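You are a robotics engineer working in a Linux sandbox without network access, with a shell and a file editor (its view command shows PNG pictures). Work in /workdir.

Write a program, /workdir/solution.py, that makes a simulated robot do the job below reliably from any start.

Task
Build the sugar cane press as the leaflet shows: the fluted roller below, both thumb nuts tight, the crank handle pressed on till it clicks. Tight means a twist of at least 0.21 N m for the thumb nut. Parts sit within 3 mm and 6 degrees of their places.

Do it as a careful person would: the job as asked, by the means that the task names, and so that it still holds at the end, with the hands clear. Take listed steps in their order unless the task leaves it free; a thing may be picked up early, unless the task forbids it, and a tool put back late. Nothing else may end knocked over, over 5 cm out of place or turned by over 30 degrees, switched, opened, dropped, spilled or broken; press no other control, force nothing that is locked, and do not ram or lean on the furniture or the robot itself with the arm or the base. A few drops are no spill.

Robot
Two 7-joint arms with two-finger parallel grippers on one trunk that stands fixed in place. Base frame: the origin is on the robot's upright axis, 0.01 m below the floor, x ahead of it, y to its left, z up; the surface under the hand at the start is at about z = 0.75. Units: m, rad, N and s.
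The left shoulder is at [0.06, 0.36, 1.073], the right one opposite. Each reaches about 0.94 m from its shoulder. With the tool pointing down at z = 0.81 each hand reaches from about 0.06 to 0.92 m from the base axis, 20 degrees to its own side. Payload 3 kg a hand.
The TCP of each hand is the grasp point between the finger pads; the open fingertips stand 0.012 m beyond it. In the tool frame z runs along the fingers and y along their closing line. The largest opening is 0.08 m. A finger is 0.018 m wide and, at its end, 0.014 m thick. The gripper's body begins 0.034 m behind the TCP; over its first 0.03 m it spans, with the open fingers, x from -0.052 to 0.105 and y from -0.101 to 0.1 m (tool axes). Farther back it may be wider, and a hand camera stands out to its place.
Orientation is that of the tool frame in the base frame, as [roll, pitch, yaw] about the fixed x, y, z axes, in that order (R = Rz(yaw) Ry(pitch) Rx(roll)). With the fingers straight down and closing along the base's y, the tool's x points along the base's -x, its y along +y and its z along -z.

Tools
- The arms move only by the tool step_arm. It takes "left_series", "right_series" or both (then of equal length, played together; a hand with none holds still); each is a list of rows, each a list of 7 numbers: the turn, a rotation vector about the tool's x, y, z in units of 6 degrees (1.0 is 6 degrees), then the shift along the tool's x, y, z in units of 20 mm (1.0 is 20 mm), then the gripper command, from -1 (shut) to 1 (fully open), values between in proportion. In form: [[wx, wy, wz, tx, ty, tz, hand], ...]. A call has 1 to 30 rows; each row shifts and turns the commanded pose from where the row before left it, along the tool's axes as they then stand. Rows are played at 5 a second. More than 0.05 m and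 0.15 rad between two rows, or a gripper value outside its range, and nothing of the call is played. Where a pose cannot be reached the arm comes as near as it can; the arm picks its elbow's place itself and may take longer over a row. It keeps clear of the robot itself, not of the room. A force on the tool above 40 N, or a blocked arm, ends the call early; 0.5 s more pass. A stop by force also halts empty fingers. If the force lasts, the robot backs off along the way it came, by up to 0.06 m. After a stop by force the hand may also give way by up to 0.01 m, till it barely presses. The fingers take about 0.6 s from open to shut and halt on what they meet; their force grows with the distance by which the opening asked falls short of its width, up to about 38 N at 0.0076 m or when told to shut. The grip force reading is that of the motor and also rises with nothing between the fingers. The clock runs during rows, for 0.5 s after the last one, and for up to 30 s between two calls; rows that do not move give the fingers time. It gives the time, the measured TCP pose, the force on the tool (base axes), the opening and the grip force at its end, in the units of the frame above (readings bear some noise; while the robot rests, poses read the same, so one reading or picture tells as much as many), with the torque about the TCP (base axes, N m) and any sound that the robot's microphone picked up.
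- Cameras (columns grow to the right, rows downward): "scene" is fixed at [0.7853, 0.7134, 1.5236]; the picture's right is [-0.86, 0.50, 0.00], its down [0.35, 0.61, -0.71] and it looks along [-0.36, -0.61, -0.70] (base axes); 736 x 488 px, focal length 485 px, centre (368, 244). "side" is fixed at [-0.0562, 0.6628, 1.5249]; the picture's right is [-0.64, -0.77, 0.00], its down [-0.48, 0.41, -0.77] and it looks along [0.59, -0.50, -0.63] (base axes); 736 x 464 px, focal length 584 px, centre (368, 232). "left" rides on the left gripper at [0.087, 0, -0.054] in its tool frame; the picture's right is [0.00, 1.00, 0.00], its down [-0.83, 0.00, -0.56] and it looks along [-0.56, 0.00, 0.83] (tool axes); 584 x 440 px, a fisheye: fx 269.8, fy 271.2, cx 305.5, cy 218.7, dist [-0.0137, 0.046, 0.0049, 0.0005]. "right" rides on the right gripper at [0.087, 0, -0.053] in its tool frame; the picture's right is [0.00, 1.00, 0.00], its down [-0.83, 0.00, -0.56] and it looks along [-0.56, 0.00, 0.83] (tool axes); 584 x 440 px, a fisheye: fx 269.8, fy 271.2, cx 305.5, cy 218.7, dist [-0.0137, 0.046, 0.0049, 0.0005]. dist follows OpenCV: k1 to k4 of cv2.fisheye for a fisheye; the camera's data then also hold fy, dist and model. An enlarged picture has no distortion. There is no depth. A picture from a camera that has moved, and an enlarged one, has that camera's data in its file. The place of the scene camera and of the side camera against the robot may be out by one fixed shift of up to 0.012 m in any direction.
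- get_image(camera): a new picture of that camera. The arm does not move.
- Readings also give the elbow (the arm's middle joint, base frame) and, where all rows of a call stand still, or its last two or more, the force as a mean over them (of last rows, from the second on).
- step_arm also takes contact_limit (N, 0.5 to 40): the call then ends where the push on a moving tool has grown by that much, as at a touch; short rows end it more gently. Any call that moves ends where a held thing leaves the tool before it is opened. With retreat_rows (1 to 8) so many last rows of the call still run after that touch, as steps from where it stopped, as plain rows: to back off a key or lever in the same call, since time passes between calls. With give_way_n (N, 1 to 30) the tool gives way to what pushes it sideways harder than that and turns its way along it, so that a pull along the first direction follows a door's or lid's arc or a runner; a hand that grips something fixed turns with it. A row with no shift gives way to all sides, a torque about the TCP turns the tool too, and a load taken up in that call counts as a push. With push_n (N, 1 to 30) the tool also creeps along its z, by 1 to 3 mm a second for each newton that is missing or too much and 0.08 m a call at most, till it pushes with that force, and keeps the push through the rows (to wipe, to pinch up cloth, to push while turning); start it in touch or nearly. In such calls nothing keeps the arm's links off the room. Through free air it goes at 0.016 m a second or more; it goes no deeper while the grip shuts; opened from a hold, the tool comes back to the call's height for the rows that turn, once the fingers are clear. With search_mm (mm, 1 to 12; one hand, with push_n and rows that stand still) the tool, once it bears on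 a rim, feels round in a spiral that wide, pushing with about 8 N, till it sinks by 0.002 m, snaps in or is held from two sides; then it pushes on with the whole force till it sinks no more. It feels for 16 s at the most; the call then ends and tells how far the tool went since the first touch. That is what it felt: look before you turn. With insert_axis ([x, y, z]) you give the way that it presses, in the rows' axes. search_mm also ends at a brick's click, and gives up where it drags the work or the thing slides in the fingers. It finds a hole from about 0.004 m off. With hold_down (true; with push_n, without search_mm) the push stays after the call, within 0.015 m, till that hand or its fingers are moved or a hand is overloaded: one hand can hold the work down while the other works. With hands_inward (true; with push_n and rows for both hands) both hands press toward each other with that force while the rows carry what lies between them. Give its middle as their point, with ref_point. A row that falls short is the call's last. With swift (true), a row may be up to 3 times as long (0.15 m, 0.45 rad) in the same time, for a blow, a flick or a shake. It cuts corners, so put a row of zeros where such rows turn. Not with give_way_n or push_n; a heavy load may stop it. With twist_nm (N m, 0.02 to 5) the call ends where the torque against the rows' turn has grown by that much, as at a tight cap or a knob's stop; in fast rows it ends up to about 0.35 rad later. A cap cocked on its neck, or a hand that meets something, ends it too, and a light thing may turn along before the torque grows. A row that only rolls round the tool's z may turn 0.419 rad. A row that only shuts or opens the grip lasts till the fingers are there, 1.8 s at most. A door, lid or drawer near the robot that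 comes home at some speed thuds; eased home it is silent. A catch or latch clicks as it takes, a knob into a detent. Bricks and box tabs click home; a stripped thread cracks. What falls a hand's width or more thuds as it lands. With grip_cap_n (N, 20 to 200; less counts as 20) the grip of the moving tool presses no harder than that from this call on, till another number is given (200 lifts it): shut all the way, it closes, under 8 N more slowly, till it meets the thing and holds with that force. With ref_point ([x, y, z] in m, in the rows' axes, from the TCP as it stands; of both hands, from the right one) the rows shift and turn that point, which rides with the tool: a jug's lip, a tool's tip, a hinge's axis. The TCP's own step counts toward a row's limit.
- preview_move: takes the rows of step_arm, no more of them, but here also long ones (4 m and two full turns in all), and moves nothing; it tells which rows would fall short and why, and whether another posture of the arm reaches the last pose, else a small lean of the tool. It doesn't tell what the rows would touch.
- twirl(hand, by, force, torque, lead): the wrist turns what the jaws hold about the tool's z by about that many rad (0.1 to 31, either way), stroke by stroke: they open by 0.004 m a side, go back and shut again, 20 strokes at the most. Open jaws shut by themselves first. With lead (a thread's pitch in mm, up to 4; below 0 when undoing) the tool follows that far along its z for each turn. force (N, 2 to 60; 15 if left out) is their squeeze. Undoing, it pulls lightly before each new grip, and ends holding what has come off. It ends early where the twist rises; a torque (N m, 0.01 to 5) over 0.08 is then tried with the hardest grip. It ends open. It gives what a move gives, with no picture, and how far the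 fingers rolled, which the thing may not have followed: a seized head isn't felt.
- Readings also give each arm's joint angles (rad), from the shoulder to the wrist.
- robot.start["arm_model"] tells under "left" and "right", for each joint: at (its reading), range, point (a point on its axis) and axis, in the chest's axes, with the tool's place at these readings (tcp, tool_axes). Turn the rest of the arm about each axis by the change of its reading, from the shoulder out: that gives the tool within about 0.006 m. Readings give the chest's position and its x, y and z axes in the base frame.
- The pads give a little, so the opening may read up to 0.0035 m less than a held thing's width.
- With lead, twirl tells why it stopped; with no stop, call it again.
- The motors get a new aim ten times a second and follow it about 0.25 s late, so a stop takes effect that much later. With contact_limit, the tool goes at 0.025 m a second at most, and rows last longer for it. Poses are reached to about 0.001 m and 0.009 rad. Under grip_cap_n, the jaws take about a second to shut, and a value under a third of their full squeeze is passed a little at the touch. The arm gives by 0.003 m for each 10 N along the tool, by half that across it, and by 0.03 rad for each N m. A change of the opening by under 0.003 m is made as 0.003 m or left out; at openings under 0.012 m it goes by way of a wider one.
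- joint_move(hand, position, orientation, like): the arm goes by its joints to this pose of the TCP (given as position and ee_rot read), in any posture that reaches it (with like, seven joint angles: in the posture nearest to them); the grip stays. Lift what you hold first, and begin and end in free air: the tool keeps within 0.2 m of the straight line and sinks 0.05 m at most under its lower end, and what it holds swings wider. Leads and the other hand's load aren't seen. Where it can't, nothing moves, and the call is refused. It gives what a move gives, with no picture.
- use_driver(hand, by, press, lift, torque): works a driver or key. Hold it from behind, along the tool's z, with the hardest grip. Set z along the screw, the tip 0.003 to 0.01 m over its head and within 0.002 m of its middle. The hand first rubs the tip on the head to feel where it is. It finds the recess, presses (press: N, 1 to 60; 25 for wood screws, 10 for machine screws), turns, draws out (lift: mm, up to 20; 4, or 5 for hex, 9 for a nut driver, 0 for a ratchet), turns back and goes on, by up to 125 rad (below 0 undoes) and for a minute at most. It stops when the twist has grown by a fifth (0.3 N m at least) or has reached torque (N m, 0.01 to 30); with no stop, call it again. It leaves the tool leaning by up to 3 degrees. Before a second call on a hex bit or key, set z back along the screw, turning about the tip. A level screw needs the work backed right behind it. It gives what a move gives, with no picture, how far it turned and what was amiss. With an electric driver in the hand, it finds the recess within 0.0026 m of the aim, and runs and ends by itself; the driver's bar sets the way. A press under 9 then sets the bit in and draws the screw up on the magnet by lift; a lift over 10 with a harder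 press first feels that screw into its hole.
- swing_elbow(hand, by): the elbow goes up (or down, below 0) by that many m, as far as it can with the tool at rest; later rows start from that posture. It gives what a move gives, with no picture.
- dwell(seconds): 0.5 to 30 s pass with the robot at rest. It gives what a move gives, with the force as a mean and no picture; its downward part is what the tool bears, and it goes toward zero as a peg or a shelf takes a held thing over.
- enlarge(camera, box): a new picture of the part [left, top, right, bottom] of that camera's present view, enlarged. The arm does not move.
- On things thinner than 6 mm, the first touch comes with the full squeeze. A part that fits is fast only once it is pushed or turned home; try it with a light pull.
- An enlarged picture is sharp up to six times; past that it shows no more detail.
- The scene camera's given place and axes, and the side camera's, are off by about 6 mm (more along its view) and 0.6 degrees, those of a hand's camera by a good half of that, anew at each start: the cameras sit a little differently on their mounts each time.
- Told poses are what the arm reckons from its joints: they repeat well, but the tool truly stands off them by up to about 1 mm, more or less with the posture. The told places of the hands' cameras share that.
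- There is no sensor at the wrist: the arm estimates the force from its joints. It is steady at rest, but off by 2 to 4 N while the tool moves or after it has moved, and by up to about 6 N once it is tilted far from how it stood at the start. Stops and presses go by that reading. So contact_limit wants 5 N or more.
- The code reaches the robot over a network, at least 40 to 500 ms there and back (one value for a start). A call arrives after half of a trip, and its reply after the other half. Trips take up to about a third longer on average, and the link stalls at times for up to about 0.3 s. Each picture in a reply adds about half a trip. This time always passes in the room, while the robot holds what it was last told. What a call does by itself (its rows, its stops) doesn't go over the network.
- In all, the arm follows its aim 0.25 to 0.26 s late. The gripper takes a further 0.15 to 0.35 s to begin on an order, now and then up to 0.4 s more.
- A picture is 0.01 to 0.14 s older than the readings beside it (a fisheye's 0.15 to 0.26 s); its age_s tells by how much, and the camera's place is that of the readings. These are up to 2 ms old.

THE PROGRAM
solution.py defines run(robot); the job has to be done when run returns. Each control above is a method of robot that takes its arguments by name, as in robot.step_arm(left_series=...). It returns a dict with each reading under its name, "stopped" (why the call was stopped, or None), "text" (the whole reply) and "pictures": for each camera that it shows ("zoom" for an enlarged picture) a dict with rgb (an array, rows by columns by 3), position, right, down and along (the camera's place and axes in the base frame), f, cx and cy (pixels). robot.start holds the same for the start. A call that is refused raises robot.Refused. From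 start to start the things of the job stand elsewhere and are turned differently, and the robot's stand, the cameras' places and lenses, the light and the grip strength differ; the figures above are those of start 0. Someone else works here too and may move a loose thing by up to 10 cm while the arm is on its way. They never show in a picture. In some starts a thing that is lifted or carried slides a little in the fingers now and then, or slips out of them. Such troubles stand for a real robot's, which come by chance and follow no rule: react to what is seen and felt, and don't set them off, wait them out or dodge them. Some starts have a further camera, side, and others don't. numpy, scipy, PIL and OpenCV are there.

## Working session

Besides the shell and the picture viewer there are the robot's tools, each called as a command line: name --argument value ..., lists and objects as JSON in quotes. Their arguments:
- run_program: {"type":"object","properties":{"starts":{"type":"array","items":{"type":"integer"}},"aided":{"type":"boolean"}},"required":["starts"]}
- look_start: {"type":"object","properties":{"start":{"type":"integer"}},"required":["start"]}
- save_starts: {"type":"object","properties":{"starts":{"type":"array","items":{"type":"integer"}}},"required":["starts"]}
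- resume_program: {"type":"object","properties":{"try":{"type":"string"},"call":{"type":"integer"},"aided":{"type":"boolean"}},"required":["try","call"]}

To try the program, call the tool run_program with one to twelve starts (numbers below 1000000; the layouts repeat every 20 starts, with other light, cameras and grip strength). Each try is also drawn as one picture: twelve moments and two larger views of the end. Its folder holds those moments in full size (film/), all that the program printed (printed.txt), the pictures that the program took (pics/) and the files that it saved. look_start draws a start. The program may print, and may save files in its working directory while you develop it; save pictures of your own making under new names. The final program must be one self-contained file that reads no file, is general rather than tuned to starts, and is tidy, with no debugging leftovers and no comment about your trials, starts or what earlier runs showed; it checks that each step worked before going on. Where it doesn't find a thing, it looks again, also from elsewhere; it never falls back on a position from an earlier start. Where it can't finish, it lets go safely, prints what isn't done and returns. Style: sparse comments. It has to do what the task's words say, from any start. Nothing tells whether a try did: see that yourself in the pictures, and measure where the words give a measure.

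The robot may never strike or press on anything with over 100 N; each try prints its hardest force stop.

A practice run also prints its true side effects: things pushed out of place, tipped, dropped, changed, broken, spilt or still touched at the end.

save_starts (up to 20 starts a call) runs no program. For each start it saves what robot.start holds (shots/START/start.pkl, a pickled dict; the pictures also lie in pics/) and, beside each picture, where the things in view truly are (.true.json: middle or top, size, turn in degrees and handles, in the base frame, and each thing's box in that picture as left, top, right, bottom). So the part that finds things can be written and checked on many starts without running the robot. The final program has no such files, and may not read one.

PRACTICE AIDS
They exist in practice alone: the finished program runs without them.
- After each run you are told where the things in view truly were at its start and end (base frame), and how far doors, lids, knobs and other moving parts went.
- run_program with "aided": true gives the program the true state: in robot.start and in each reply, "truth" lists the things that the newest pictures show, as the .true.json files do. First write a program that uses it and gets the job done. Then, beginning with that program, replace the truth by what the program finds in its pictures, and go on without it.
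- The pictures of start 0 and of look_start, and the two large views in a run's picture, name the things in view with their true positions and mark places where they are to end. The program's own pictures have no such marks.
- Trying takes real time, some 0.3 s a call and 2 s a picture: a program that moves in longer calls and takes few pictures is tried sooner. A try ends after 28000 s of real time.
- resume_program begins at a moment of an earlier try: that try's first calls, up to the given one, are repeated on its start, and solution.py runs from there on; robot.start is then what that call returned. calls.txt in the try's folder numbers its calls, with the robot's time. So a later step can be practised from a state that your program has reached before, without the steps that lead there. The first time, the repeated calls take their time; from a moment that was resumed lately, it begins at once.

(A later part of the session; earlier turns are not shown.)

resume_program --try "011_start0" --call 306 --aided true

```text
start 0: the program ran to its end; ended at 1207 s after 62 calls; force stops 0; side effects: none; picture: runs/016_start0/film.png
truly, at the start (base frame, m): juice pan middle [0.348, 0.279, 0.764], turned 4.0 degrees; fluted roller middle [0.557, -0.274, 0.781], turned -180.0 degrees; smooth roller middle [0.639, -0.247, 0.781], turned -177.0 degrees; tall block middle [0.331, 0.085, 0.776], turned -156.0 degrees; short block middle [0.356, 0.153, 0.761], turned 25.0 degrees; tall block middle [0.438, 0.405, 0.776], turned 157.0 degrees; short block middle [0.528, 0.49, 0.761], turned 61.0 degrees; top bridge middle [0.559, 0.25, 0.763], turned 171.0 degrees; feed plate middle [0.539, 0.38, 0.806], turned -105.0 degrees; thumb nut middle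 [0.428, -0.368, 0.76], turned -51.0 degrees; thumb nut middle [0.545, -0.143, 0.76], turned -168.0 degrees; crank handle middle [0.415, -0.225, 0.762], turned 25.0 degrees; cane press leaflet middle [0.826, -0.058, 0.882], turned -84.0 degrees; plate rest middle [0.539, 0.38, 0.762], turned -105.0 degrees; roller rest middle [0.597, -0.252, 0.756], turned -84.0 degrees
truly, at the end (base frame, m): juice pan middle [0.514, 0.003, 0.772], turned -85.0 degrees; fluted roller middle [0.515, -0.012, 0.829], turned 4.0 degrees; smooth roller middle [0.513, 0.006, 0.882], turned 5.0 degrees; tall block middle [0.508, 0.071, 0.856], turned -86.0 degrees; short block middle [0.508, 0.07, 0.894], turned 94.0 degrees; tall block middle [0.519, -0.059, 0.856], turned -85.0 degrees; short block middle [0.519, -0.059, 0.894], turned -86.0 degrees; top bridge middle [0.514, 0.006, 0.92], turned 94.0 degrees; feed plate middle [0.467, 0.003, 0.856], turned 95.0 degrees; thumb nut middle [0.498, -0.06, 0.925], turned 8.0 degrees; thumb nut middle [0.528, 0.073, 0.925], turned 61.0 degrees; crank handle middle [0.415, -0.225, 0.762], turned 25.0 degrees; cane press leaflet middle [0.826, -0.058, 0.882], turned -84.0 degrees; plate rest middle [0.539, 0.38, 0.762], turned -105.0 degrees; roller rest middle [0.597, -0.252, 0.756], turned -84.0 degrees
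```

```bash
cd /workdir && d=$(ls -d runs/* | tail -1); cat $d/log.txt | grep -v "rose to the torque" | cut -c1-170 | head -70
```

```text
 318 [-112.0]
 320 0.06 2.601 5 True [96.0]
 322 0.1 0.035 2 True [91.0]
 324 0.15 0.192 2 True [74.0]
 326 0.21 0.017 2 True [73.0]
 328 0.25 0.017 2 True [67.0]
 330 0.3 0.0 2 True [67.0]
 332 0.4 1.676 2 True [65.0]
 334 0.5 3.002 2 False [64.0]
 336 0.7 3.002 3 False [62.0]
 349 [-128.0]
 351 0.06 2.409 5 True [93.0]
 353 0.1 0.035 2 True [87.0]
 355 0.15 0.035 2 True [84.0]
 357 0.21 0.017 2 True [80.0]
 359 0.25 0.017 2 True [76.0]
 361 0.3 0.035 2 True [72.0]
 363 0.4 0.192 2 True [67.0]
 365 0.5 3.002 3 False [65.0]
 367 0.7 3.002 3 False [61.0]
```

```bash
cd /workdir && ls && wc -l src/* && cat mk.py && cat src/a_geom.py src/b_parts.py
```

```text
build.sh
core.py
eye0.pkl
lib0.py
measure.py
mk.py
mont.py
o1.txt
o2.txt
off.py
offv.py
pics
runs
shots
solution.py
src
start0
starts.txt
t1.py
t2.py
t3.py
t4.py
t5.py
tile.py
tr.py
tri.py
  242 src/a_geom.py
  164 src/b_parts.py
  330 src/c_vision.py
  182 src/d_arm.py
  516 src/e_task.py
   54 src/x_collect.py
   54 src/x_dev.py
   18 src/x_run.py
 1560 total
import sys,base64,pickle
# mk.py LAST [run_dir step]
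src=''.join(open('src/'+f).read() for f in ('a_geom.py','b_parts.py','c_vision.py','d_arm.py','e_task.py','x_dev.py'))
open('core.py','w').write(src)
st=''
if len(sys.argv)>2:
    b=open('runs/%s/state%02d.pkl'%(sys.argv[2],int(sys.argv[3])),'rb').read(); st=base64.b64encode(b).decode(); print('resume at call',pickle.loads(b)['calls'])
open('solution.py','w').write(src+'STATE=%r\nLAST=%s\n'%(st,sys.argv[1])+open('src/x_run.py').read())
"""Builds the sugar cane press in the leaflet's order, guided by edge models of its parts."""
import contextlib
import functools
import heapq
import itertools

import cv2
import numpy as np
from scipy.optimize import least_squares
from scipy.spatial.transform import Rotation

MM = 0.001
DEG = np.pi / 180


# ---------------------------------------------------------------- poses

def spin(vector):
    return Rotation.from_rotvec(vector).as_matrix()


def spin_of(matrix):
    return Rotation.from_matrix(matrix).as_rotvec()


def pose(position=(0, 0, 0), turn=np.eye(3)):
    T = np.eye(4)
    T[:3, :3], T[:3, 3] = turn, position
    return T


def shift(x=0.0, y=0.0, z=0.0):
    return pose((x, y, z))


def rx(angle):
    return pose(turn=spin((angle, 0, 0)))


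def ry(angle):
    return pose(turn=spin((0, angle, 0)))


def rz(angle):
    return pose(turn=spin((0, 0, angle)))


def inv(T):
    return pose(-T[:3, :3].T @ T[:3, 3], T[:3, :3].T)


def carry(T, points):
    return np.asarray(points) @ T[:3, :3].T + T[:3, 3]


def nudged(T, step):
    """T shifted by step[:3] and turned by step[3:] about its own origin, both in the outer axes."""
    return pose(T[:3, 3] + step[:3], spin(step[3:]) @ T[:3, :3])


def offset(A, B):
    """The nudge that takes A to B."""
    return np.r_[B[:3, 3] - A[:3, 3], spin_of(B[:3, :3] @ A[:3, :3].T)]


def apart(A, B):
    step = offset(A, B)
    return np.linalg.norm(step[:3]), np.linalg.norm(step[3:])


def heading(T):
    return np.arctan2(T[1, 0], T[0, 0])


def levelled(T):
    return pose(T[:3, 3]) @ rz(heading(T))


def unit(v):
    return v / np.maximum(np.linalg.norm(v, axis=-1, keepdims=True), 1e-12)


def dot(a, b):
    return np.einsum("...i,...i->...", a, b)


UP = np.array([0, 0, 1.0])
DOWN = ry(np.pi)


# ---------------------------------------------------------------- solid models

class Prism:
    """Outlines (mm; holes run clockwise) drawn out along one axis."""

    def __init__(self, loops, lo, hi, axis=2, bevel=0.0):
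        self.loops = [np.asarray(loop, float) * MM for loop in loops]
        self.lo, self.hi = sorted((lo * MM, hi * MM))
        self.bevel = bevel * MM
        self.order = [(axis + 1) % 3, (axis + 2) % 3, axis]
        self.corner = np.vstack(self.loops)
        self.side = np.vstack([np.roll(loop, -1, 0) - loop for loop in self.loops])
        self.least, self.most = self.corner.min(0), self.corner.max(0)

    def edges(self, spacing):
        """Rows of point, tangent, the two faces' normals, smoothness and bevel."""
        rows, up, back = [], np.array([0, 0, 1.0]), np.argsort(self.order)

        def add(a, b, at, n1, n2, smooth):
            for t in at:
                vectors = (a + t * (b - a), unit(b - a), n1, n2)
                rows.append(np.r_[np.concatenate([v[back] for v in vectors]), smooth, self.bevel * (not smooth)])

        def spread(length):
            n = max(1, round(length / spacing))
            return (np.arange(n) + 0.5) / n

        for loop in self.loops:
            sides = np.roll(loop, -1, 0) - loop
            normals = unit(np.c_[sides[:, 1], -sides[:, 0], 0 * sides[:, 0]])
            for i, (a, side, normal) in enumerate(zip(loop, sides, normals)):
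                length = np.linalg.norm(side)
                smooth = normal @ normals[i - 1] > 0.9
                if not smooth or i % max(1, round(spacing / length)) == 0:
                    for z, cap in ((self.lo, -up), (self.hi, up)):
                        add(np.r_[a, z], np.r_[a + side, z], spread(length), normal, cap, False)
                if sides[i - 1] @ normal[:2] > 0:
                    add(np.r_[a, self.lo], np.r_[a, self.hi], spread(self.hi - self.lo), normal, normals[i - 1], smooth)
        return np.array(rows)

    def crossings(self, start, way):
        gap = self.corner - start[:, None]
        det = way[:, None, 0] * self.side[:, 1] - way[:, None, 1] * self.side[:, 0] + 1e-20
        t = (gap[..., 0] * self.side[:, 1] - gap[..., 1] * self.side[:, 0]) / det
        s = (gap[..., 0] * way[:, None, 1] - gap[..., 1] * way[:, None, 0]) / det
        return ((t > 0) & (t < 1) & (s >= 0) & (s < 1)).sum(1)

    def encloses(self, flat):
        return self.crossings(flat, np.tile([1.0, 0.37], (len(flat), 1))) % 2 == 1

    def blocks(self, a, b):
        """Whether each segment from a to b passes through the solid."""
        way = (b - a)[:, self.order]
        a = a[:, self.order]
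        ends = (np.array([[self.lo], [self.hi]]) - a[:, 2]) / (way[:, 2] + 1e-15)
        t0, t1 = np.maximum(ends.min(0), 0), np.minimum(ends.max(0), 1)
        p, q = a[:, :2] + t0[:, None] * way[:, :2], a[:, :2] + t1[:, None] * way[:, :2]
        hit = (t0 < t1) & (np.maximum(p, q) > self.least).all(1) & (np.minimum(p, q) < self.most).all(1)
        if hit.any():
            hit[hit] = (self.crossings(p[hit], (q - p)[hit]) > 0) | self.encloses(p[hit])
        return hit

    def distance(self, points, reach):
        """The least distance of the points from the solid (below 0 inside), or reach if that is less."""
        p = points[:, self.order]
        along = np.maximum(self.lo - p[:, 2], p[:, 2] - self.hi)
        near = (along < reach) & (np.maximum(self.least - p[:, :2], p[:, :2] - self.most).max(1) < reach)
        if not near.any():
            return reach
        flat, along = p[near, :2], along[near]
        gap = flat[:, None] - self.corner
        t = np.clip(dot(gap, self.side) / dot(self.side, self.side), 0, 1)
        across = np.linalg.norm(gap - t[..., None] * self.side, axis=2).min(1) * (1 - 2 * self.encloses(flat))
        outside = np.hypot(np.maximum(along, 0), np.maximum(across, 0))
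        return min(reach, (outside + np.minimum(np.maximum(along, across), 0)).min())


def arc(u, v, radius, start=0.0, end=352.5, step=7.5):
    angles = np.linspace(start, end, round(abs(end - start) / step) + 1) * DEG
    return list(zip(u + radius * np.cos(angles), v + radius * np.sin(angles)))


def rect(u0, u1, v0, v1):
    (u0, u1), (v0, v1) = sorted((u0, u1)), sorted((v0, v1))
    return [(u0, v0), (u1, v0), (u1, v1), (u0, v1)]


def rounded(u, v, radius):
    corners = ((1, 1), (-1, 1), (-1, -1), (1, -1))
    return [p for k, (a, b) in enumerate(corners)
            for p in arc(a * (u - radius), b * (v - radius), radius, 90 * k, 90 * k + 90, 15)]


def box(x0, x1, y0, y1, z0, z1, bevel=0.0):
    return Prism([rect(x0, x1, y0, y1)], z0, z1, bevel=bevel)


def disc(x, y, radius, z0, z1, bevel=0.0):
    return Prism([arc(x, y, radius)], z0, z1, bevel=bevel)


def shaft(radius, y0, y1, x=0.0, bevel=0.0):
    return Prism([arc(0, x, radius)], y0, y1, axis=1, bevel=bevel)


class Model:
    """A union of prisms, with points along its edges."""

    def __init__(self, solids, spacing=2.03):
        self.solids = solids
        rows = []
        for solid in solids:
            edges = solid.edges(spacing * MM)
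            point, n1, n2 = edges[:, :3], edges[:, 6:9], edges[:, 9:12]
            buried = np.zeros(len(edges), bool)
            for probe in (point + (n1 - 0.5 * n2) * 0.2 * MM, point + (n2 - 0.5 * n1) * 0.2 * MM):
                for other in solids:
                    if other is not solid:
                        buried |= other.blocks(probe, probe + 1e-7)
            rows.append(edges[~buried])
        rows = np.vstack(rows)
        self.point, self.tangent, self.n1, self.n2 = (rows[:, k:k + 3] for k in (0, 3, 6, 9))
        self.smooth, self.bevel = rows[:, 12] > 0, rows[:, 13:]
        self.middle = (self.point.min(0) + self.point.max(0)) / 2
        self.radius = np.linalg.norm(self.point - self.middle, axis=1).max()

    def hides(self, points, eye):
        hidden = np.zeros(len(points), bool)
        for solid in self.solids:
            hidden[~hidden] = solid.blocks(points[~hidden], eye[None])
        return hidden

    def outline(self, eye):
        """Index, place and is-a-silhouette of the edge points that can be seen from eye."""
        sight = unit(eye - self.point)
        f1, f2 = dot(self.n1, sight), dot(self.n2, sight)
        rim = (f1 > 0) != (f2 > 0)
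        index = np.flatnonzero(rim | (~self.smooth & (np.minimum(f1, f2) > 0.06)))
        both = self.n1[index] + self.n2[index]
        free = ~self.hides(self.point[index] + both * 0.05 * MM, eye)
        index, both = index[free], both[free]
        out = unit(np.cross(self.tangent[index], sight[index]))
        out = np.where(rim[index, None], out * np.sign(dot(out, both))[:, None], unit(both))
        return index, self.point[index] + self.bevel[index] * (out - both), rim[index]

    def distance(self, points, reach):
        points = points[np.linalg.norm(points - self.middle, axis=1) < self.radius + max(reach, 0)]
        for solid in self.solids if len(points) else ():
            reach = solid.distance(points, reach)
        return reach


# ---------------------------------------------------------------- the kit (mm)
# Press axes: x from the feed plate to the back, y from the crank along the rollers, z up from the table.

SIGNS = list(itertools.product((1, -1), repeat=2))


def frame_solids():
    solids = [box(-79.9, 79.9, -94.9, 94.9, 0, 8, 3)]
    for a, b in SIGNS:
        solids += [disc(67 * a, 82 * b, 4.5, 8, 9.5), box(13.15 * a, 26.9 * a, 60.03 * b, 69.97 * b, 8, 157.3, 1.1),
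                   box(-46 + 3.25 * a, -46 + 7.3 * a, 45.1 * b, 58.95 * b, 8, 99.8)]
    saddle = [(8, -19), (79.9, -19)] + arc(79.9, 0, 7.35, 270, 90, 15) + [(79.9, 19), (8, 19)]
    for a in (1, -1):
        solids += [disc(20 * a, 65 * a, 3, 157.3, 180, 1), box(66.7 * a, 71.3 * a, -30, 30, 8, 13.5, 0.5),
                   Prism([saddle], 54 * a, 76 * a, axis=1),
                   box(-49.25, -42.75, 54 * a, 58.95 * a, 8, 96.1), box(-49.25, -42.75, 45.1 * a, 54 * a, 8, 56)]
    return solids


def block_solids(height, saddle):
    top = arc(0, height, 7.37, 360, 180, 15) if saddle else []
    core = [(-12.55, 0)] + arc(0, 0, 7.37, 180, 0, 15) + [(12.55, 0), (12.55, height)] + top + [(-12.55, height)]
    cheeks = [box(12.55 * a, 19 * a, 5.7 * b, 11 * b, 0, height, 0.87) for a, b in SIGNS]
    return [Prism([[(z, x) for x, z in core[::-1]]], -11, 11, axis=1)] + cheeks


def roller_solids(radius, reach):
    return [shaft(radius, -39.4, 39.4, bevel=0.5), shaft(11, -52, 52, bevel=1), shaft(6.9, -reach, 76, bevel=0.5)]


FRAME = Model(frame_solids())
LONG_END = Model([shaft(6.9, -96, -76), shaft(4.8, -111, -96, bevel=1)], 1.03)
ROLLER_REST = Model([box(-43, 43, -37, 37, -31.2, -18.2)])
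PLATE_REST = Model([box(-25, 25, -45, 45, -6, 0, 0.5)] + [box(3 * a, 12 * a, -45, 45, 0, 18, 1) for a in (1, -1)])
LEAFLET = Model([Prism([[(0, -96), (265, 53), (0, 96)]], -210, 210, axis=1)], 6.1)

HALF_TURN = [np.eye(4), rz(np.pi)]


def flipped(symmetries, height):
    return symmetries + [S @ shift(z=height * MM) @ rx(np.pi) for S in symmetries]


class Kind:
    """A sort of part.

    seats: its places in the press. faces: (turn, height, yaw period) of the ways it can lie, the usual one first.
    holds: (grasp point, yaw of the closing line, width). stages: heights over the seat at which it is lined up.
    play: how nearly it has to be lined up. short: how far from its seat it may be let go, to slide or be turned home.
    """

    def __init__(self, name, model, symmetries, seats, faces, holds, stages, play=0.35, short=0, rest=None):
        self.name, self.model, self.symmetries, self.holds, self.rest = name, model, symmetries, holds, rest
        self.seats = [pose(np.array(seat) * MM) for seat in seats]
        self.faces = [(shift(z=height * MM) @ turn, period * DEG) for turn, height, period in faces]
        self.stages, self.play, self.short = np.array(stages) * MM, play * MM, short * MM


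UPRIGHT, ON_SIDE, ON_END, UPTURNED = np.eye(4), rx(np.pi / 2), ry(np.pi / 2), rx(np.pi)

PAN = Kind(
    "juice pan",
    Model([Prism([rounded(64.8, 40.6, 8), rounded(63.8, 39.6, 7)[::-1]], 3, 27.7),
           Prism([rounded(64.8, 40.6, 8)], 0, 3, bevel=3)]),
    HALF_TURN, seats=[(0, 0, 8)], faces=[(UPRIGHT, 0, 180)],
    holds=[((x, y, 22), 90, 3) for x in (63.6, -63.6) for y in (0, 12, -12)], stages=(105, 14), play=0.6)
FLUTED = Kind(
    "fluted roller", Model(roller_solids(23.7, 96) + [shaft(4.8, -111, -96, bevel=1)], 1.53),
    [np.eye(4)], seats=[(0, 0, 79.6)], faces=[(UPRIGHT, 31.2, 360), (UPRIGHT, 23.7, 360)],
    holds=[((0, y, 2), 90, 47.4) for y in (-2, -8, 6)], stages=(95, 18), play=0.7, rest=ROLLER_REST)
SMOOTH = Kind(
    "smooth roller", Model(roller_solids(24, 76), 1.53),
    HALF_TURN, seats=[(0, 0, 132.6)], faces=[(UPRIGHT, 31.2, 180), (UPRIGHT, 24, 180)],
    holds=[((0, y, 2), 90, 48) for y in (0, -7, 7)], stages=(42, 18), play=0.7, rest=ROLLER_REST)
TALL = Kind(
    "tall block", Model(block_solids(53, True), 1.03),
    flipped(HALF_TURN, 53), seats=[(0, 65, 80), (0, -65, 80)],
    faces=[(UPRIGHT, 0, 180), (ON_SIDE, 11, 180), (ON_END, 19, 180)],
    holds=[((0, 0, 48), 0, 22)], stages=(106, 82), short=26)
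SHORT = Kind(
    "short block", Model(block_solids(23.6, False), 1.03),
    HALF_TURN, seats=[(0, 65, 133), (0, -65, 133)],
    faces=[(UPRIGHT, 0, 180), (ON_SIDE, 11, 360), (ON_END, 19, 360), (UPTURNED, 23.6, 180)],
    holds=[((0, 0, 26), 0, 22)], stages=(53, 29), short=16)
BRIDGE = Kind(
    "top bridge",
    Model([Prism([rect(-28, 28, -80, 80), arc(20, 65, 3.85)[::-1], arc(-20, -65, 3.85)[::-1]], 0, 8),
           box(-7, 7, -29.8, 29.8, 8, 26, 2.5)], 1.53),
    HALF_TURN, seats=[(0, 0, 157.3)], faces=[(UPRIGHT, 0, 180)],
    holds=[((0, 0, 25), 90, 14)], stages=(38, 27))
NUT = Kind(
    "thumb nut", Model([disc(0, 0, 13.9, 6.5, 20.2, 2), disc(0, 0, 8.9, 0, 6.5)], 1.03),
    [rz(a * DEG) for a in range(0, 360, 30)], seats=[(20, 65, 165.3), (-20, -65, 165.3)],
    faces=[(UPRIGHT, 0, 1), (UPTURNED, 20.2, 1), (ON_SIDE, 13.9, 360)],
    holds=[((0, 0, 16), yaw, 27.8) for yaw in (0, 45, 90, 135)], stages=(30, 19), short=7)
PLATE = Kind(
    "feed plate",
    Model([Prism([rect(-52, 52, 0, 100), arc(20, 50.2, 14)[::-1], arc(-20, 50.2, 14)[::-1]], -2.5, 2.5, axis=0)], 1.03),
    flipped(HALF_TURN, 100), seats=[(-46, 0, 56)], faces=[(UPRIGHT, 6, 180), (ON_END, 2.5, 180)],
    holds=[((0, 0, 100), 90, 5)], stages=(62, 49), short=28, rest=PLATE_REST)
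CRANK = Kind(
    "crank handle",
    Model([shaft(12, -26, 0, bevel=1), box(0, 58, -26, -20, -8, 8, 0.8), shaft(12, -70, -26, x=50, bevel=4)], 1.03),
    [np.eye(4)], seats=[(0, -96, 79.6)], faces=[(UPRIGHT, 12, 360), (UPTURNED, 12, 360)],
    holds=[((50, -50, 3), 90, 24)], stages=(30, 19))
ORDER = [PAN, FLUTED, TALL, SMOOTH, SHORT, BRIDGE, NUT, PLATE, CRANK]


class Thing:
    def __init__(self, model, T, kind=None, score=0.0, face=None):
        self.model, self.T, self.kind, self.score, self.face = model, T, kind, score, face

    @property
    def middle(self):
        return carry(self.T, self.model.middle)

    def points(self, every=1):
        return carry(self.T, self.model.point[::every])

    def distance(self, points, reach):
        return self.model.distance(carry(inv(self.T), points), reach)

    def overlaps(self, other):
        def depth(a, b):
            return a.distance(np.vstack([b.middle + (b.points(3) - b.middle) * s for s in (0.2, 0.6, 1)]), 0)
        return min(depth(self, other), depth(other, self)) < -1.5 * MM or np.linalg.norm(self.middle - other.middle) < 0.02


# ---------------------------------------------------------------- the gripper (mm, tool axes)

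def finger_solids(width, grown=0.0):
    g, y = grown, width / MM / 2
    loop = [(y, 12 + g), (y, -6.5 - g), (y + 9 - g, -7.5 - g), (y + 11 - g, -34), (y + 25.5 + g, -34),
            (y + 25.5 + g, -22), (y + 14.5 + g, -6), (y + 14.5 + g, 12 + g)]
    return [Prism([outline], -9.3 - g, 9.3 + g, axis=0) for outline in (loop, [(-u, v) for u, v in loop[::-1]])]


def lattice(x0, x1, y0, y1, z0, z1, step):
    """Points over the faces of a box."""
    axes = [np.linspace(a, b, int(np.ceil((b - a) / step)) + 1) for a, b in ((x0, x1), (y0, y1), (z0, z1))]
    points = np.stack(np.meshgrid(*axes), -1).reshape(-1, 3)
    return points[((points == points.min(0)) | (points == points.max(0))).any(1)] * MM


HAND_BODY = np.vstack([
    lattice(-20, 20, -101, 101, -46, -34, 5), lattice(-24, 24, -101, 101, -70, -58, 12),
    lattice(-30, 30, -101, 101, -125, -85, 14), lattice(-52, -28, -22, 22, -79, -45, 6),
    carry(shift(0.088, 0, -0.0655) @ ry(-34.4 * DEG), lattice(-12.5, 12.5, -11.5, 11.5, -12.5, 12.5, 5)),
    carry(shift(0.052, 0, -0.080) @ ry(-24 * DEG), lattice(-28, 28, -5, 5, -5, 5, 5)),
    [(x * MM, y * MM, -z * MM) for z in range(105, 260, 12) for x, y in arc(0, 0, 45, end=345, step=15)],
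    carry(rz(45 * DEG), lattice(40, 90, -28, 28, -140, -105, 12))])


def finger_points(width):
    pad = np.vstack([lattice(-9, 9, 0, 14.5, -6.5, 12, 4), lattice(-10, 10, 14, 20, -15, -14, 4),
                     lattice(-10.5, 10.5, 12, 25.5, -34, -22, 5)]) + [0, width / 2, 0]
    return np.vstack([pad, pad * [1, -1, 1]])


def hand_screen(T, width):
    """The parts of the hand that hide things from its camera."""
    return Thing(Model(finger_solids(width, 1.5) + [box(-20, 20, -101, 101, -90, -34.5)], 50), T)
```

```bash
cd /workdir && cat src/c_vision.py
```

```text
# ---------------------------------------------------------------- seeing

def edge_field(lab, blur):
    """Per pixel, the direction of the colour edge as (cos, sin) of twice its angle, scaled by its clarity."""
    gx, gy = cv2.Scharr(lab, -1, 1, 0) / 32, cv2.Scharr(lab, -1, 0, 1) / 32
    xx, yy, xy = (cv2.GaussianBlur(dot(a, b), (0, 0), blur) for a, b in ((gx, gx), (gy, gy), (gx, gy)))
    return np.dstack([xx - yy, 2 * xy]) / (xx + yy + 1.6 ** 2)[..., None]


def sample(image, pixels, how=cv2.INTER_LINEAR):
    pixels = pixels.astype(np.float32)
    return cv2.remap(image, pixels[..., 0], pixels[..., 1], how)


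def grid(**axes):
    """All nudges over the given (half range, step) of x, y, z, rx, ry, rz."""
    spans = [axes.get(name, (0, 1)) for name in ("x", "y", "z", "rx", "ry", "rz")]
    values = [np.arange(-round(half / step), round(half / step) + 1) * step for half, step in spans]
    return np.stack(np.meshgrid(*values), -1).reshape(-1, 6).astype(float)


def in_axes(turn):
    return np.kron(np.eye(2), turn)


class View:
    """An undistorted picture; mount is the camera's offset from its told place, shared by all its views."""

    def __init__(self, picture, mount, screen=None):
        u, _, v = np.linalg.svd(np.c_[picture["right"], picture["down"], picture["along"]])
        self.told, self.mount, self.screen = pose(picture["position"], u @ v), mount, screen
        self.f, self.centre = picture["f"], np.array([picture["cx"], picture["cy"]]) - 0.5
        lab = cv2.cvtColor(np.asarray(picture["rgb"], np.float32) / 255, cv2.COLOR_RGB2Lab)
        self.lab = cv2.GaussianBlur(lab, (0, 0), 0.7)
        self.size = np.array(lab.shape[1::-1])
        self.fields = {}
        self.picture, self.call = picture, DEV["calls"]  #dev

    @property
    def T(self):
        return self.told @ pose(self.mount[:3], spin(self.mount[3:]))

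    def project(self, points):
        local = carry(inv(self.T), points)
        return local[..., :2] / np.maximum(local[..., 2:], 1e-3) * self.f + self.centre

    def shows(self, points, border=3):
        pixels = self.project(points)
        return ((pixels > border) & (pixels < self.size - 1 - border)).all(-1)

    def pixel_size(self, point):
        return max(carry(inv(self.T), point)[2], 0.03) / self.f

    def field(self, level):
        if level not in self.fields:
            lab = self.lab
            for _ in range(level):
                lab = cv2.pyrDown(lab)
            self.fields[level] = edge_field(lab / np.float32(1.25 ** level), 0.7)
        return self.fields[level]

    def nearest_edges(self, pixels, normals, reach):
        """Signed distance along each normal to the likeliest edge, and that edge's clarity."""
        steps = np.arange(-np.ceil(reach) - 1, np.ceil(reach) + 1.01, 0.5)
        line = pixels[:, None] + steps[:, None] * normals[:, None]
        beside = (normals[:, ::-1] * [1.5, -1.5])[:, None]
        colours = sum(sample(self.lab, line + k * beside, cv2.INTER_CUBIC) for k in (-1, 0, 1)) / 3
        slope, steps = np.linalg.norm(colours[:, 2:] - colours[:, :-2], axis=2), steps[2:-2]
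        before, here, after = slope[:, :-2], slope[:, 1:-1], slope[:, 2:]
        merit = ((here > before) & (here >= after)) * here ** 0.7 * np.exp(-0.5 * (steps / (0.6 * reach)) ** 2)
        best = np.arange(len(pixels)), merit.argmax(1)
        a, b, c = before[best], here[best], after[best]
        distance = steps[best[1]] + 0.5 * np.clip(0.5 * (a - c) / (a - 2 * b + c - 1e-9), -1, 1)
        return distance, np.clip((b - 0.8) / 2.2, 0, 1) * (merit[best] > 0)


class Outline:
    """The edge points of a model that one view can show."""

    def __init__(self, model, T, view, screens=(), most=700):
        self.view, eye = view, view.T[:3, 3]
        index, points, rim = model.outline(carry(inv(T), eye))
        keep = view.shows(carry(T, points))
        for screen in [*screens, *filter(None, [view.screen])]:
            to_screen = inv(screen.T)
            keep[keep] = ~screen.model.hides(carry(to_screen @ T, points[keep]), carry(to_screen, eye))
        sight = unit(carry(inv(T), eye) - points)
        length = np.linalg.norm(np.cross(model.tangent[index], sight), axis=1)
        self.share = keep.mean()
        keep = np.flatnonzero(keep & (length > 0.15))
        keep = keep[::len(keep) // most + 1]
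        self.points, self.tangents = points[keep], model.tangent[index[keep]]
        self.weights = np.where(rim[keep], 1, 0.4) * length[keep]
        self.pixel = view.pixel_size(carry(T, self.points.mean(0) if len(keep) else model.middle))

    def placed(self, T):
        points = carry(T, self.points)
        pixels = self.view.project(points)
        along = unit(self.view.project(carry(T, self.points + 1e-4 * self.tangents)) - pixels)
        return points, pixels, along[:, ::-1] * [-1, 1]


def outlines(model, T, views, screens=(), most=700):
    found = [Outline(model, T, view, screens, most) for view in views]
    return [outline for outline in found if len(outline.points) >= 15]


def sweep(model, T, views, steps, grain, screens=(), pivot=None):
    """The best of many trial nudges of T about the pivot; grain is how far apart they lie."""
    pivot = carry(T, model.middle) if pivot is None else pivot
    turns, total = spin(steps[:, 3:]), np.zeros(len(steps))
    for outline in outlines(model, T, views, screens, 250):
        points, _, n = outline.placed(T)
        level = int(np.clip(np.round(np.log2(grain / outline.pixel / 2)), 0, 4))
        pixels = outline.view.project((points - pivot) @ turns.transpose(0, 2, 1) + pivot + steps[:, None, :3])
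        wanted = np.c_[n[:, 0] ** 2 - n[:, 1] ** 2, 2 * n[:, 0] * n[:, 1]]
        total += dot(sample(outline.view.field(level), pixels / 2 ** level), wanted) @ outline.weights
    best = np.argmax(total - 1e-6 * np.abs(steps).sum(1))
    return pose(pivot + steps[best, :3], turns[best]) @ pose(-pivot) @ T


def fit(model, T, views, spread, reach, screens=(), axes=np.eye(3), expected=None):
    """Pulls the model onto the edges within reach. Gives its pose, the share of edges met and their information."""
    expected = T if expected is None else expected
    prior = in_axes(axes) @ np.diag(1 / np.square(spread)) @ in_axes(axes).T
    for k, scale in enumerate((1, 0.8, 0.6, 0.45, 0.3, 0.2, 0, 0)):
        if k in (0, 3):
            seen = outlines(model, T, views, screens)
        information, pull, met, count = np.zeros((6, 6)), np.zeros(6), 0.0, 1e-9
        for outline in seen:
            view = outline.view
            window = max(2.5, max(reach * scale, 0.6 * MM) / outline.pixel)
            points, pixels, normals = outline.placed(T)
            miss, clarity = view.nearest_edges(pixels, normals, window)
            slope = np.stack([dot(view.project(points + 1e-6 * e) - pixels, normals) for e in np.eye(3)], 1) / 1e-6
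            rows = np.c_[slope, np.cross(points - T[:3, 3], slope)]
            weight = outline.weights * clarity / (1 + (2.5 * miss / window) ** 2) ** 2 / (0.5 * window) ** 2
            information += rows.T @ (rows * weight[:, None])
            pull += rows.T @ (weight * miss)
            if scale == 0:
                field = sample(view.field(0), (pixels + miss[:, None] * normals)[None])[0]
                wanted = np.c_[normals[:, 0] ** 2 - normals[:, 1] ** 2, 2 * normals[:, 0] * normals[:, 1]]
                met += outline.weights @ (clarity * (np.abs(miss) < 0.6 * window) * (dot(unit(field), wanted) > 0.75))
                count += outline.weights.sum()
        T = nudged(T, np.linalg.solve(information + prior, pull + prior @ offset(T, expected)))
    return T, met / count, information


ON_TABLE = np.array([0.02, 0.02, 0.0004, 0.002, 0.002, 0.3])
STANDING = np.array([0.005, 0.005, 0.002, 0.0005, 0.0005, 0.1])
GRIPPED = np.array([0.001, 0.001, 0.001, 0.005, 0.01, 0.01])
ANCHORED = np.array([0.002, 0.002, 0.001, 0.001, 0.001, 0.002])
RESTING = np.array([0.002, 0.002, 0.00005, 0.002, 0.002, 0.02])
GUIDED = np.array([0.0002, 0.0002, 0.003, 0.005, 0.005, 0.005])
HINGED = np.array([0.001, 0.002, 0.001, 0.002, 0.1, 0.002])
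LOOSE = np.array([0.01, 0.01, 0.01, 0.02, 0.02, 0.1])


class Chart:
    """Edges of several views, drawn on level planes over the table, for finding shapes anywhere on it."""
    CELL, BINS = 1.5 * MM, 12

    def __init__(self, views, table):
        self.table, self.sheets, self.layers = table, [], {}
        fine = self.CELL / 2
        for view in views:
            eye = view.T[:3, 3]
            rays = np.c_[(np.array(SIGNS).clip(0) * view.size - view.centre) / view.f, np.ones(4)] @ view.T[:3, :3].T
            corners = eye[:2] + np.clip(rays[:, :2] / np.maximum(-rays[:, 2:], 0.05), -1.1, 1.1) * (eye[2] - table)
            origin = corners.min(0)
            x, y = np.meshgrid(*(np.arange(a, b + 4 * fine, fine) for a, b in zip(origin, corners.max(0))))
            points = np.dstack([x, y, np.full_like(x, table)])
            valid = view.shows(points[::2, ::2], 5)
            if view.screen:
                to_screen = inv(view.screen.T)
                valid[valid] = ~view.screen.model.hides(carry(to_screen, points[::2, ::2][valid]), carry(to_screen, eye))
            field = cv2.pyrDown(edge_field(sample(view.lab, view.project(points)), 1.0))
            slant = np.hypot(x - eye[0], y - eye[1])[::2, ::2] / (eye[2] - table)
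            weight = (valid / (0.15 + slant ** 2)).astype(np.float32)
            self.sheets.append((np.dstack([field * weight[..., None], weight]), origin, eye))
        self.origin = np.min([origin for _, origin, _ in self.sheets], 0)
        far = np.max([origin + np.array(sheet.shape[1::-1]) * self.CELL for sheet, origin, _ in self.sheets], 0)
        self.size = tuple(int(n) for n in (far - self.origin) / self.CELL)

    def layer(self, level):
        """For each edge direction, how well it is met at level * 4 mm over the table."""
        if level not in self.layers:
            total = 0
            for sheet, origin, eye in self.sheets:
                scale = 1 - level * 4 * MM / (eye[2] - self.table)
                corner = (eye[:2] + (origin - eye[:2]) * scale - self.origin) / self.CELL
                total = total + cv2.warpAffine(sheet, np.c_[np.eye(2) * scale, corner], self.size)
            field = total[..., :2] / (total[..., 2:] + 1e-3)
            angles = np.arange(self.BINS, dtype=np.float32) * np.float32(2 * np.pi / self.BINS)
            self.layers[level] = [np.maximum(100 * (field[..., 0] * np.cos(a) + field[..., 1] * np.sin(a)), -40)
                                  .astype(np.int8) for a in angles]
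        return self.layers[level]

    def candidates(self, model, face, period, count):
        """The likeliest poses of a model that lies on the given face."""
        face = shift(*-carry(face, model.middle)[:2]) @ face
        index, points, rim = model.outline(carry(inv(face), [0.002, 0.003, 5.0]))
        points, tangents = carry(face, points), model.tangent[index] @ face[:3, :3].T
        keep = np.flatnonzero(rim & (np.abs(tangents[:, 2]) < 0.9))
        angles = np.arctan2(tangents[keep, 1], tangents[keep, 0]) + np.pi / 2
        rarity = np.cumsum((np.cos(2 * (angles[:, None] - angles)) > 0.5).sum(1) ** -0.6)
        chosen = np.searchsorted(rarity, (np.arange(64) + 0.5) / 64 * rarity[-1])
        points, angles = points[keep[chosen]], angles[chosen]
        radius = np.hypot(*points[:, :2].T).max()
        pad, (width, height) = int(radius / self.CELL) + 2, self.size
        yaws = np.linspace(0, period, int(np.ceil(period / min(9 * DEG, 2.6 * self.CELL / radius))), endpoint=False)
        best, turn = np.full((height, width), -9999, np.int16), np.zeros((height, width), np.int16)
        layers = [self.layer(round(z / (4 * MM))) for z in points[:, 2]]
        for k, yaw in enumerate(yaws):
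            total = np.zeros((height + 2 * pad, width + 2 * pad), np.int16)
            cells = pad - np.round(carry(rz(yaw), points)[:, :2] / self.CELL).astype(int)
            bins = np.round((angles + yaw) * self.BINS / np.pi).astype(int) % self.BINS
            for (u, v), b, layer in zip(cells, bins, layers):
                total[v:v + height, u:u + width] += layer[b]
            total = total[pad:-pad, pad:-pad]
            np.copyto(turn, k, where=total > best)
            np.maximum(best, total, out=best)
        found = []
        for _ in range(count):
            v, u = np.unravel_index(best.argmax(), best.shape)
            found.append(shift(*(self.origin + np.array([u, v]) * self.CELL), self.table) @ rz(yaws[turn[v, u]]) @ face)
            cv2.circle(best, (int(u), int(v)), 10, -9999, -1)
        return found


def best_views(model, T, views, count=3):
    points = carry(T, model.point[::9])
    merit = [view.shows(points).mean() - np.linalg.norm(view.T[:3, 3] - T[:3, 3]) for view in views]
    ranked = [views[k] for k in np.argsort(merit)[::-1][:count]]
    return [view for view in ranked if view.shows(points).mean() > 0.7]


def find_frame(views, table):
    """The press frame in any of the views, or None; the table's height need only be roughly known."""
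    found = []
    for view in views:
        for T in Chart([view], table).candidates(FRAME, UPRIGHT, np.pi, 3):
            for S in HALF_TURN:
                sight = unit(T[:3, 3] - view.T[:3, 3])
                steps = grid(x=(0.008, 0.002), y=(0.008, 0.002), z=(0.03, 0.01), rz=(3 * DEG, 1.5 * DEG))
                steps[:, :2] += steps[:, 2:3] * sight[:2] / sight[2]
                trial, score, _ = fit(FRAME, sweep(FRAME, T @ S, [view], steps, 0.003), [view], LOOSE, 0.004)
                found.append(Thing(FRAME, trial, score=score * view.shows(carry(trial, FRAME.point[::9])).mean()))
    best = max(found, key=lambda thing: thing.score)
    return best if best.score > 0.4 else None


def calibrate(frame, views, mount):
    """Sets the camera's mount from views of the frame. Gives the frame's pose, or None if they don't agree."""
    sightings = []
    for view in views:
        steps = grid(x=(0.02, 0.002), y=(0.02, 0.002), z=(0.016, 0.008)) @ in_axes(view.T[:3, :3]).T
        T, score, information = fit(FRAME, sweep(FRAME, frame, [view], steps, 0.003), [view], LOOSE, 0.004)
        T, score, information = fit(FRAME, T, [view], LOOSE, 0.002)
        if score > 0.35:
            doubt = np.linalg.inv(information) * 4 + np.diag(np.square([3e-4] * 3 + [1e-3] * 3))
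            sightings.append((view.told, inv(view.T) @ T, np.linalg.cholesky(np.linalg.inv(doubt)).T))
    if len(sightings) < 3:
        return None

    def misfit(x):
        camera = pose(x[:3], spin(x[3:6]))
        errors = [weight @ offset(nudged(frame, x[6:]), told @ camera @ seen) for told, seen, weight in sightings]
        return np.concatenate(errors + [x[:3] / 0.005, x[3:6] / 0.008])

    solution = least_squares(misfit, np.zeros(12), loss="soft_l1", f_scale=2.0, x_scale=MM)
    if np.median(np.abs(solution.fun)) > 2:
        return None
    mount[:] = solution.x[:6]
    return nudged(frame, solution.x[6:])



def find_leaflet(views, frame):
    """The leaflet behind the frame, by how much whiter it is just inside its rim than just outside."""
    def rim(inset):
        foot = [(-96 + inset, y, max(1.8 * inset, 0)) for y in range(-200, 201, 20)]
        sides = [(-96 + 0.562 * z, a * (210 - inset), z) for z in range(10, 200, 12) for a in (1, -1)]
        return np.array(foot + sides) * MM

    T = frame @ shift(x=0.3)
    whiteness = [view.lab[..., 0] - np.hypot(view.lab[..., 1], view.lab[..., 2]) for view in views]
    for steps, inset in ((grid(x=(0.1, 0.005), y=(0.15, 0.15), rz=(25 * DEG, 2 * DEG)), 5),
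                         (grid(y=(0.3, 0.004)), 5),
                         (grid(x=(0.008, MM), y=(0.006, 0.002), rz=(2 * DEG, 0.4 * DEG)), 2)):
        trials = np.array([T @ nudged(np.eye(4), step) for step in steps])
        inner, outer = (rim(d) @ trials[:, :3, :3].transpose(0, 2, 1) + trials[:, None, :3, 3] for d in (inset, -inset))
        total = sum(((sample(white, view.project(inner)) - sample(white, view.project(outer))).clip(-15, 15)
                     * view.shows(inner) * view.shows(outer)).sum(1) for view, white in zip(views, whiteness))
        T = trials[total.argmax()]
    return Thing(LEAFLET, T, score=total.max())


def likeness(kind, face, T, views, screens):
    """A part fitted near T, scored also by what tells it from its look-alikes."""
    T, score, _ = fit(kind.model, T, views, ON_TABLE, 0.003, screens)

    def seen(model, at, *more):
        return fit(model, at, views, ON_TABLE / 20, 0.002, [*screens, *more])[1]

    if kind is FLUTED:
        score = min(score, 0.2 + seen(LONG_END, T, Thing(SMOOTH.model, T)))
    elif kind is SMOOTH:
        score -= 0.3 * max(0, *(seen(LONG_END, T @ S, Thing(SMOOTH.model, T)) - 0.3 for S in HALF_TURN))
    elif kind is PLATE and face == 0:
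        score = (score + 2 * seen(PLATE_REST, T, Thing(PLATE.model, T))) / 3
    return Thing(kind.model, T, kind, score, face)


def find_parts(views, table, kinds, screens, any_face=False):
    """The parts of these kinds that lie on the table, the clearest first."""
    chart, claims, found = Chart(views, table), [], []
    steps = grid(x=(0.003, 0.0015), y=(0.003, 0.0015), rz=(6 * DEG, 2 * DEG))
    for kind in kinds:
        for face in range(len(kind.faces) if any_face else 1):
            for T in chart.candidates(kind.model, *kind.faces[face], 7):
                near = best_views(kind.model, T, views)
                if near:
                    claims.append(likeness(kind, face, sweep(kind.model, T, near, steps, 0.002, screens), near, screens))
    for claim in sorted(claims, key=lambda claim: (0.45 - claim.score) * claim.model.radius ** 0.5):
        if claim.score > 0.5 and not any(claim.overlaps(other) for other in [*found, *screens]):
            found.append(claim)
    return sorted(found, key=lambda part: -part.score)
```

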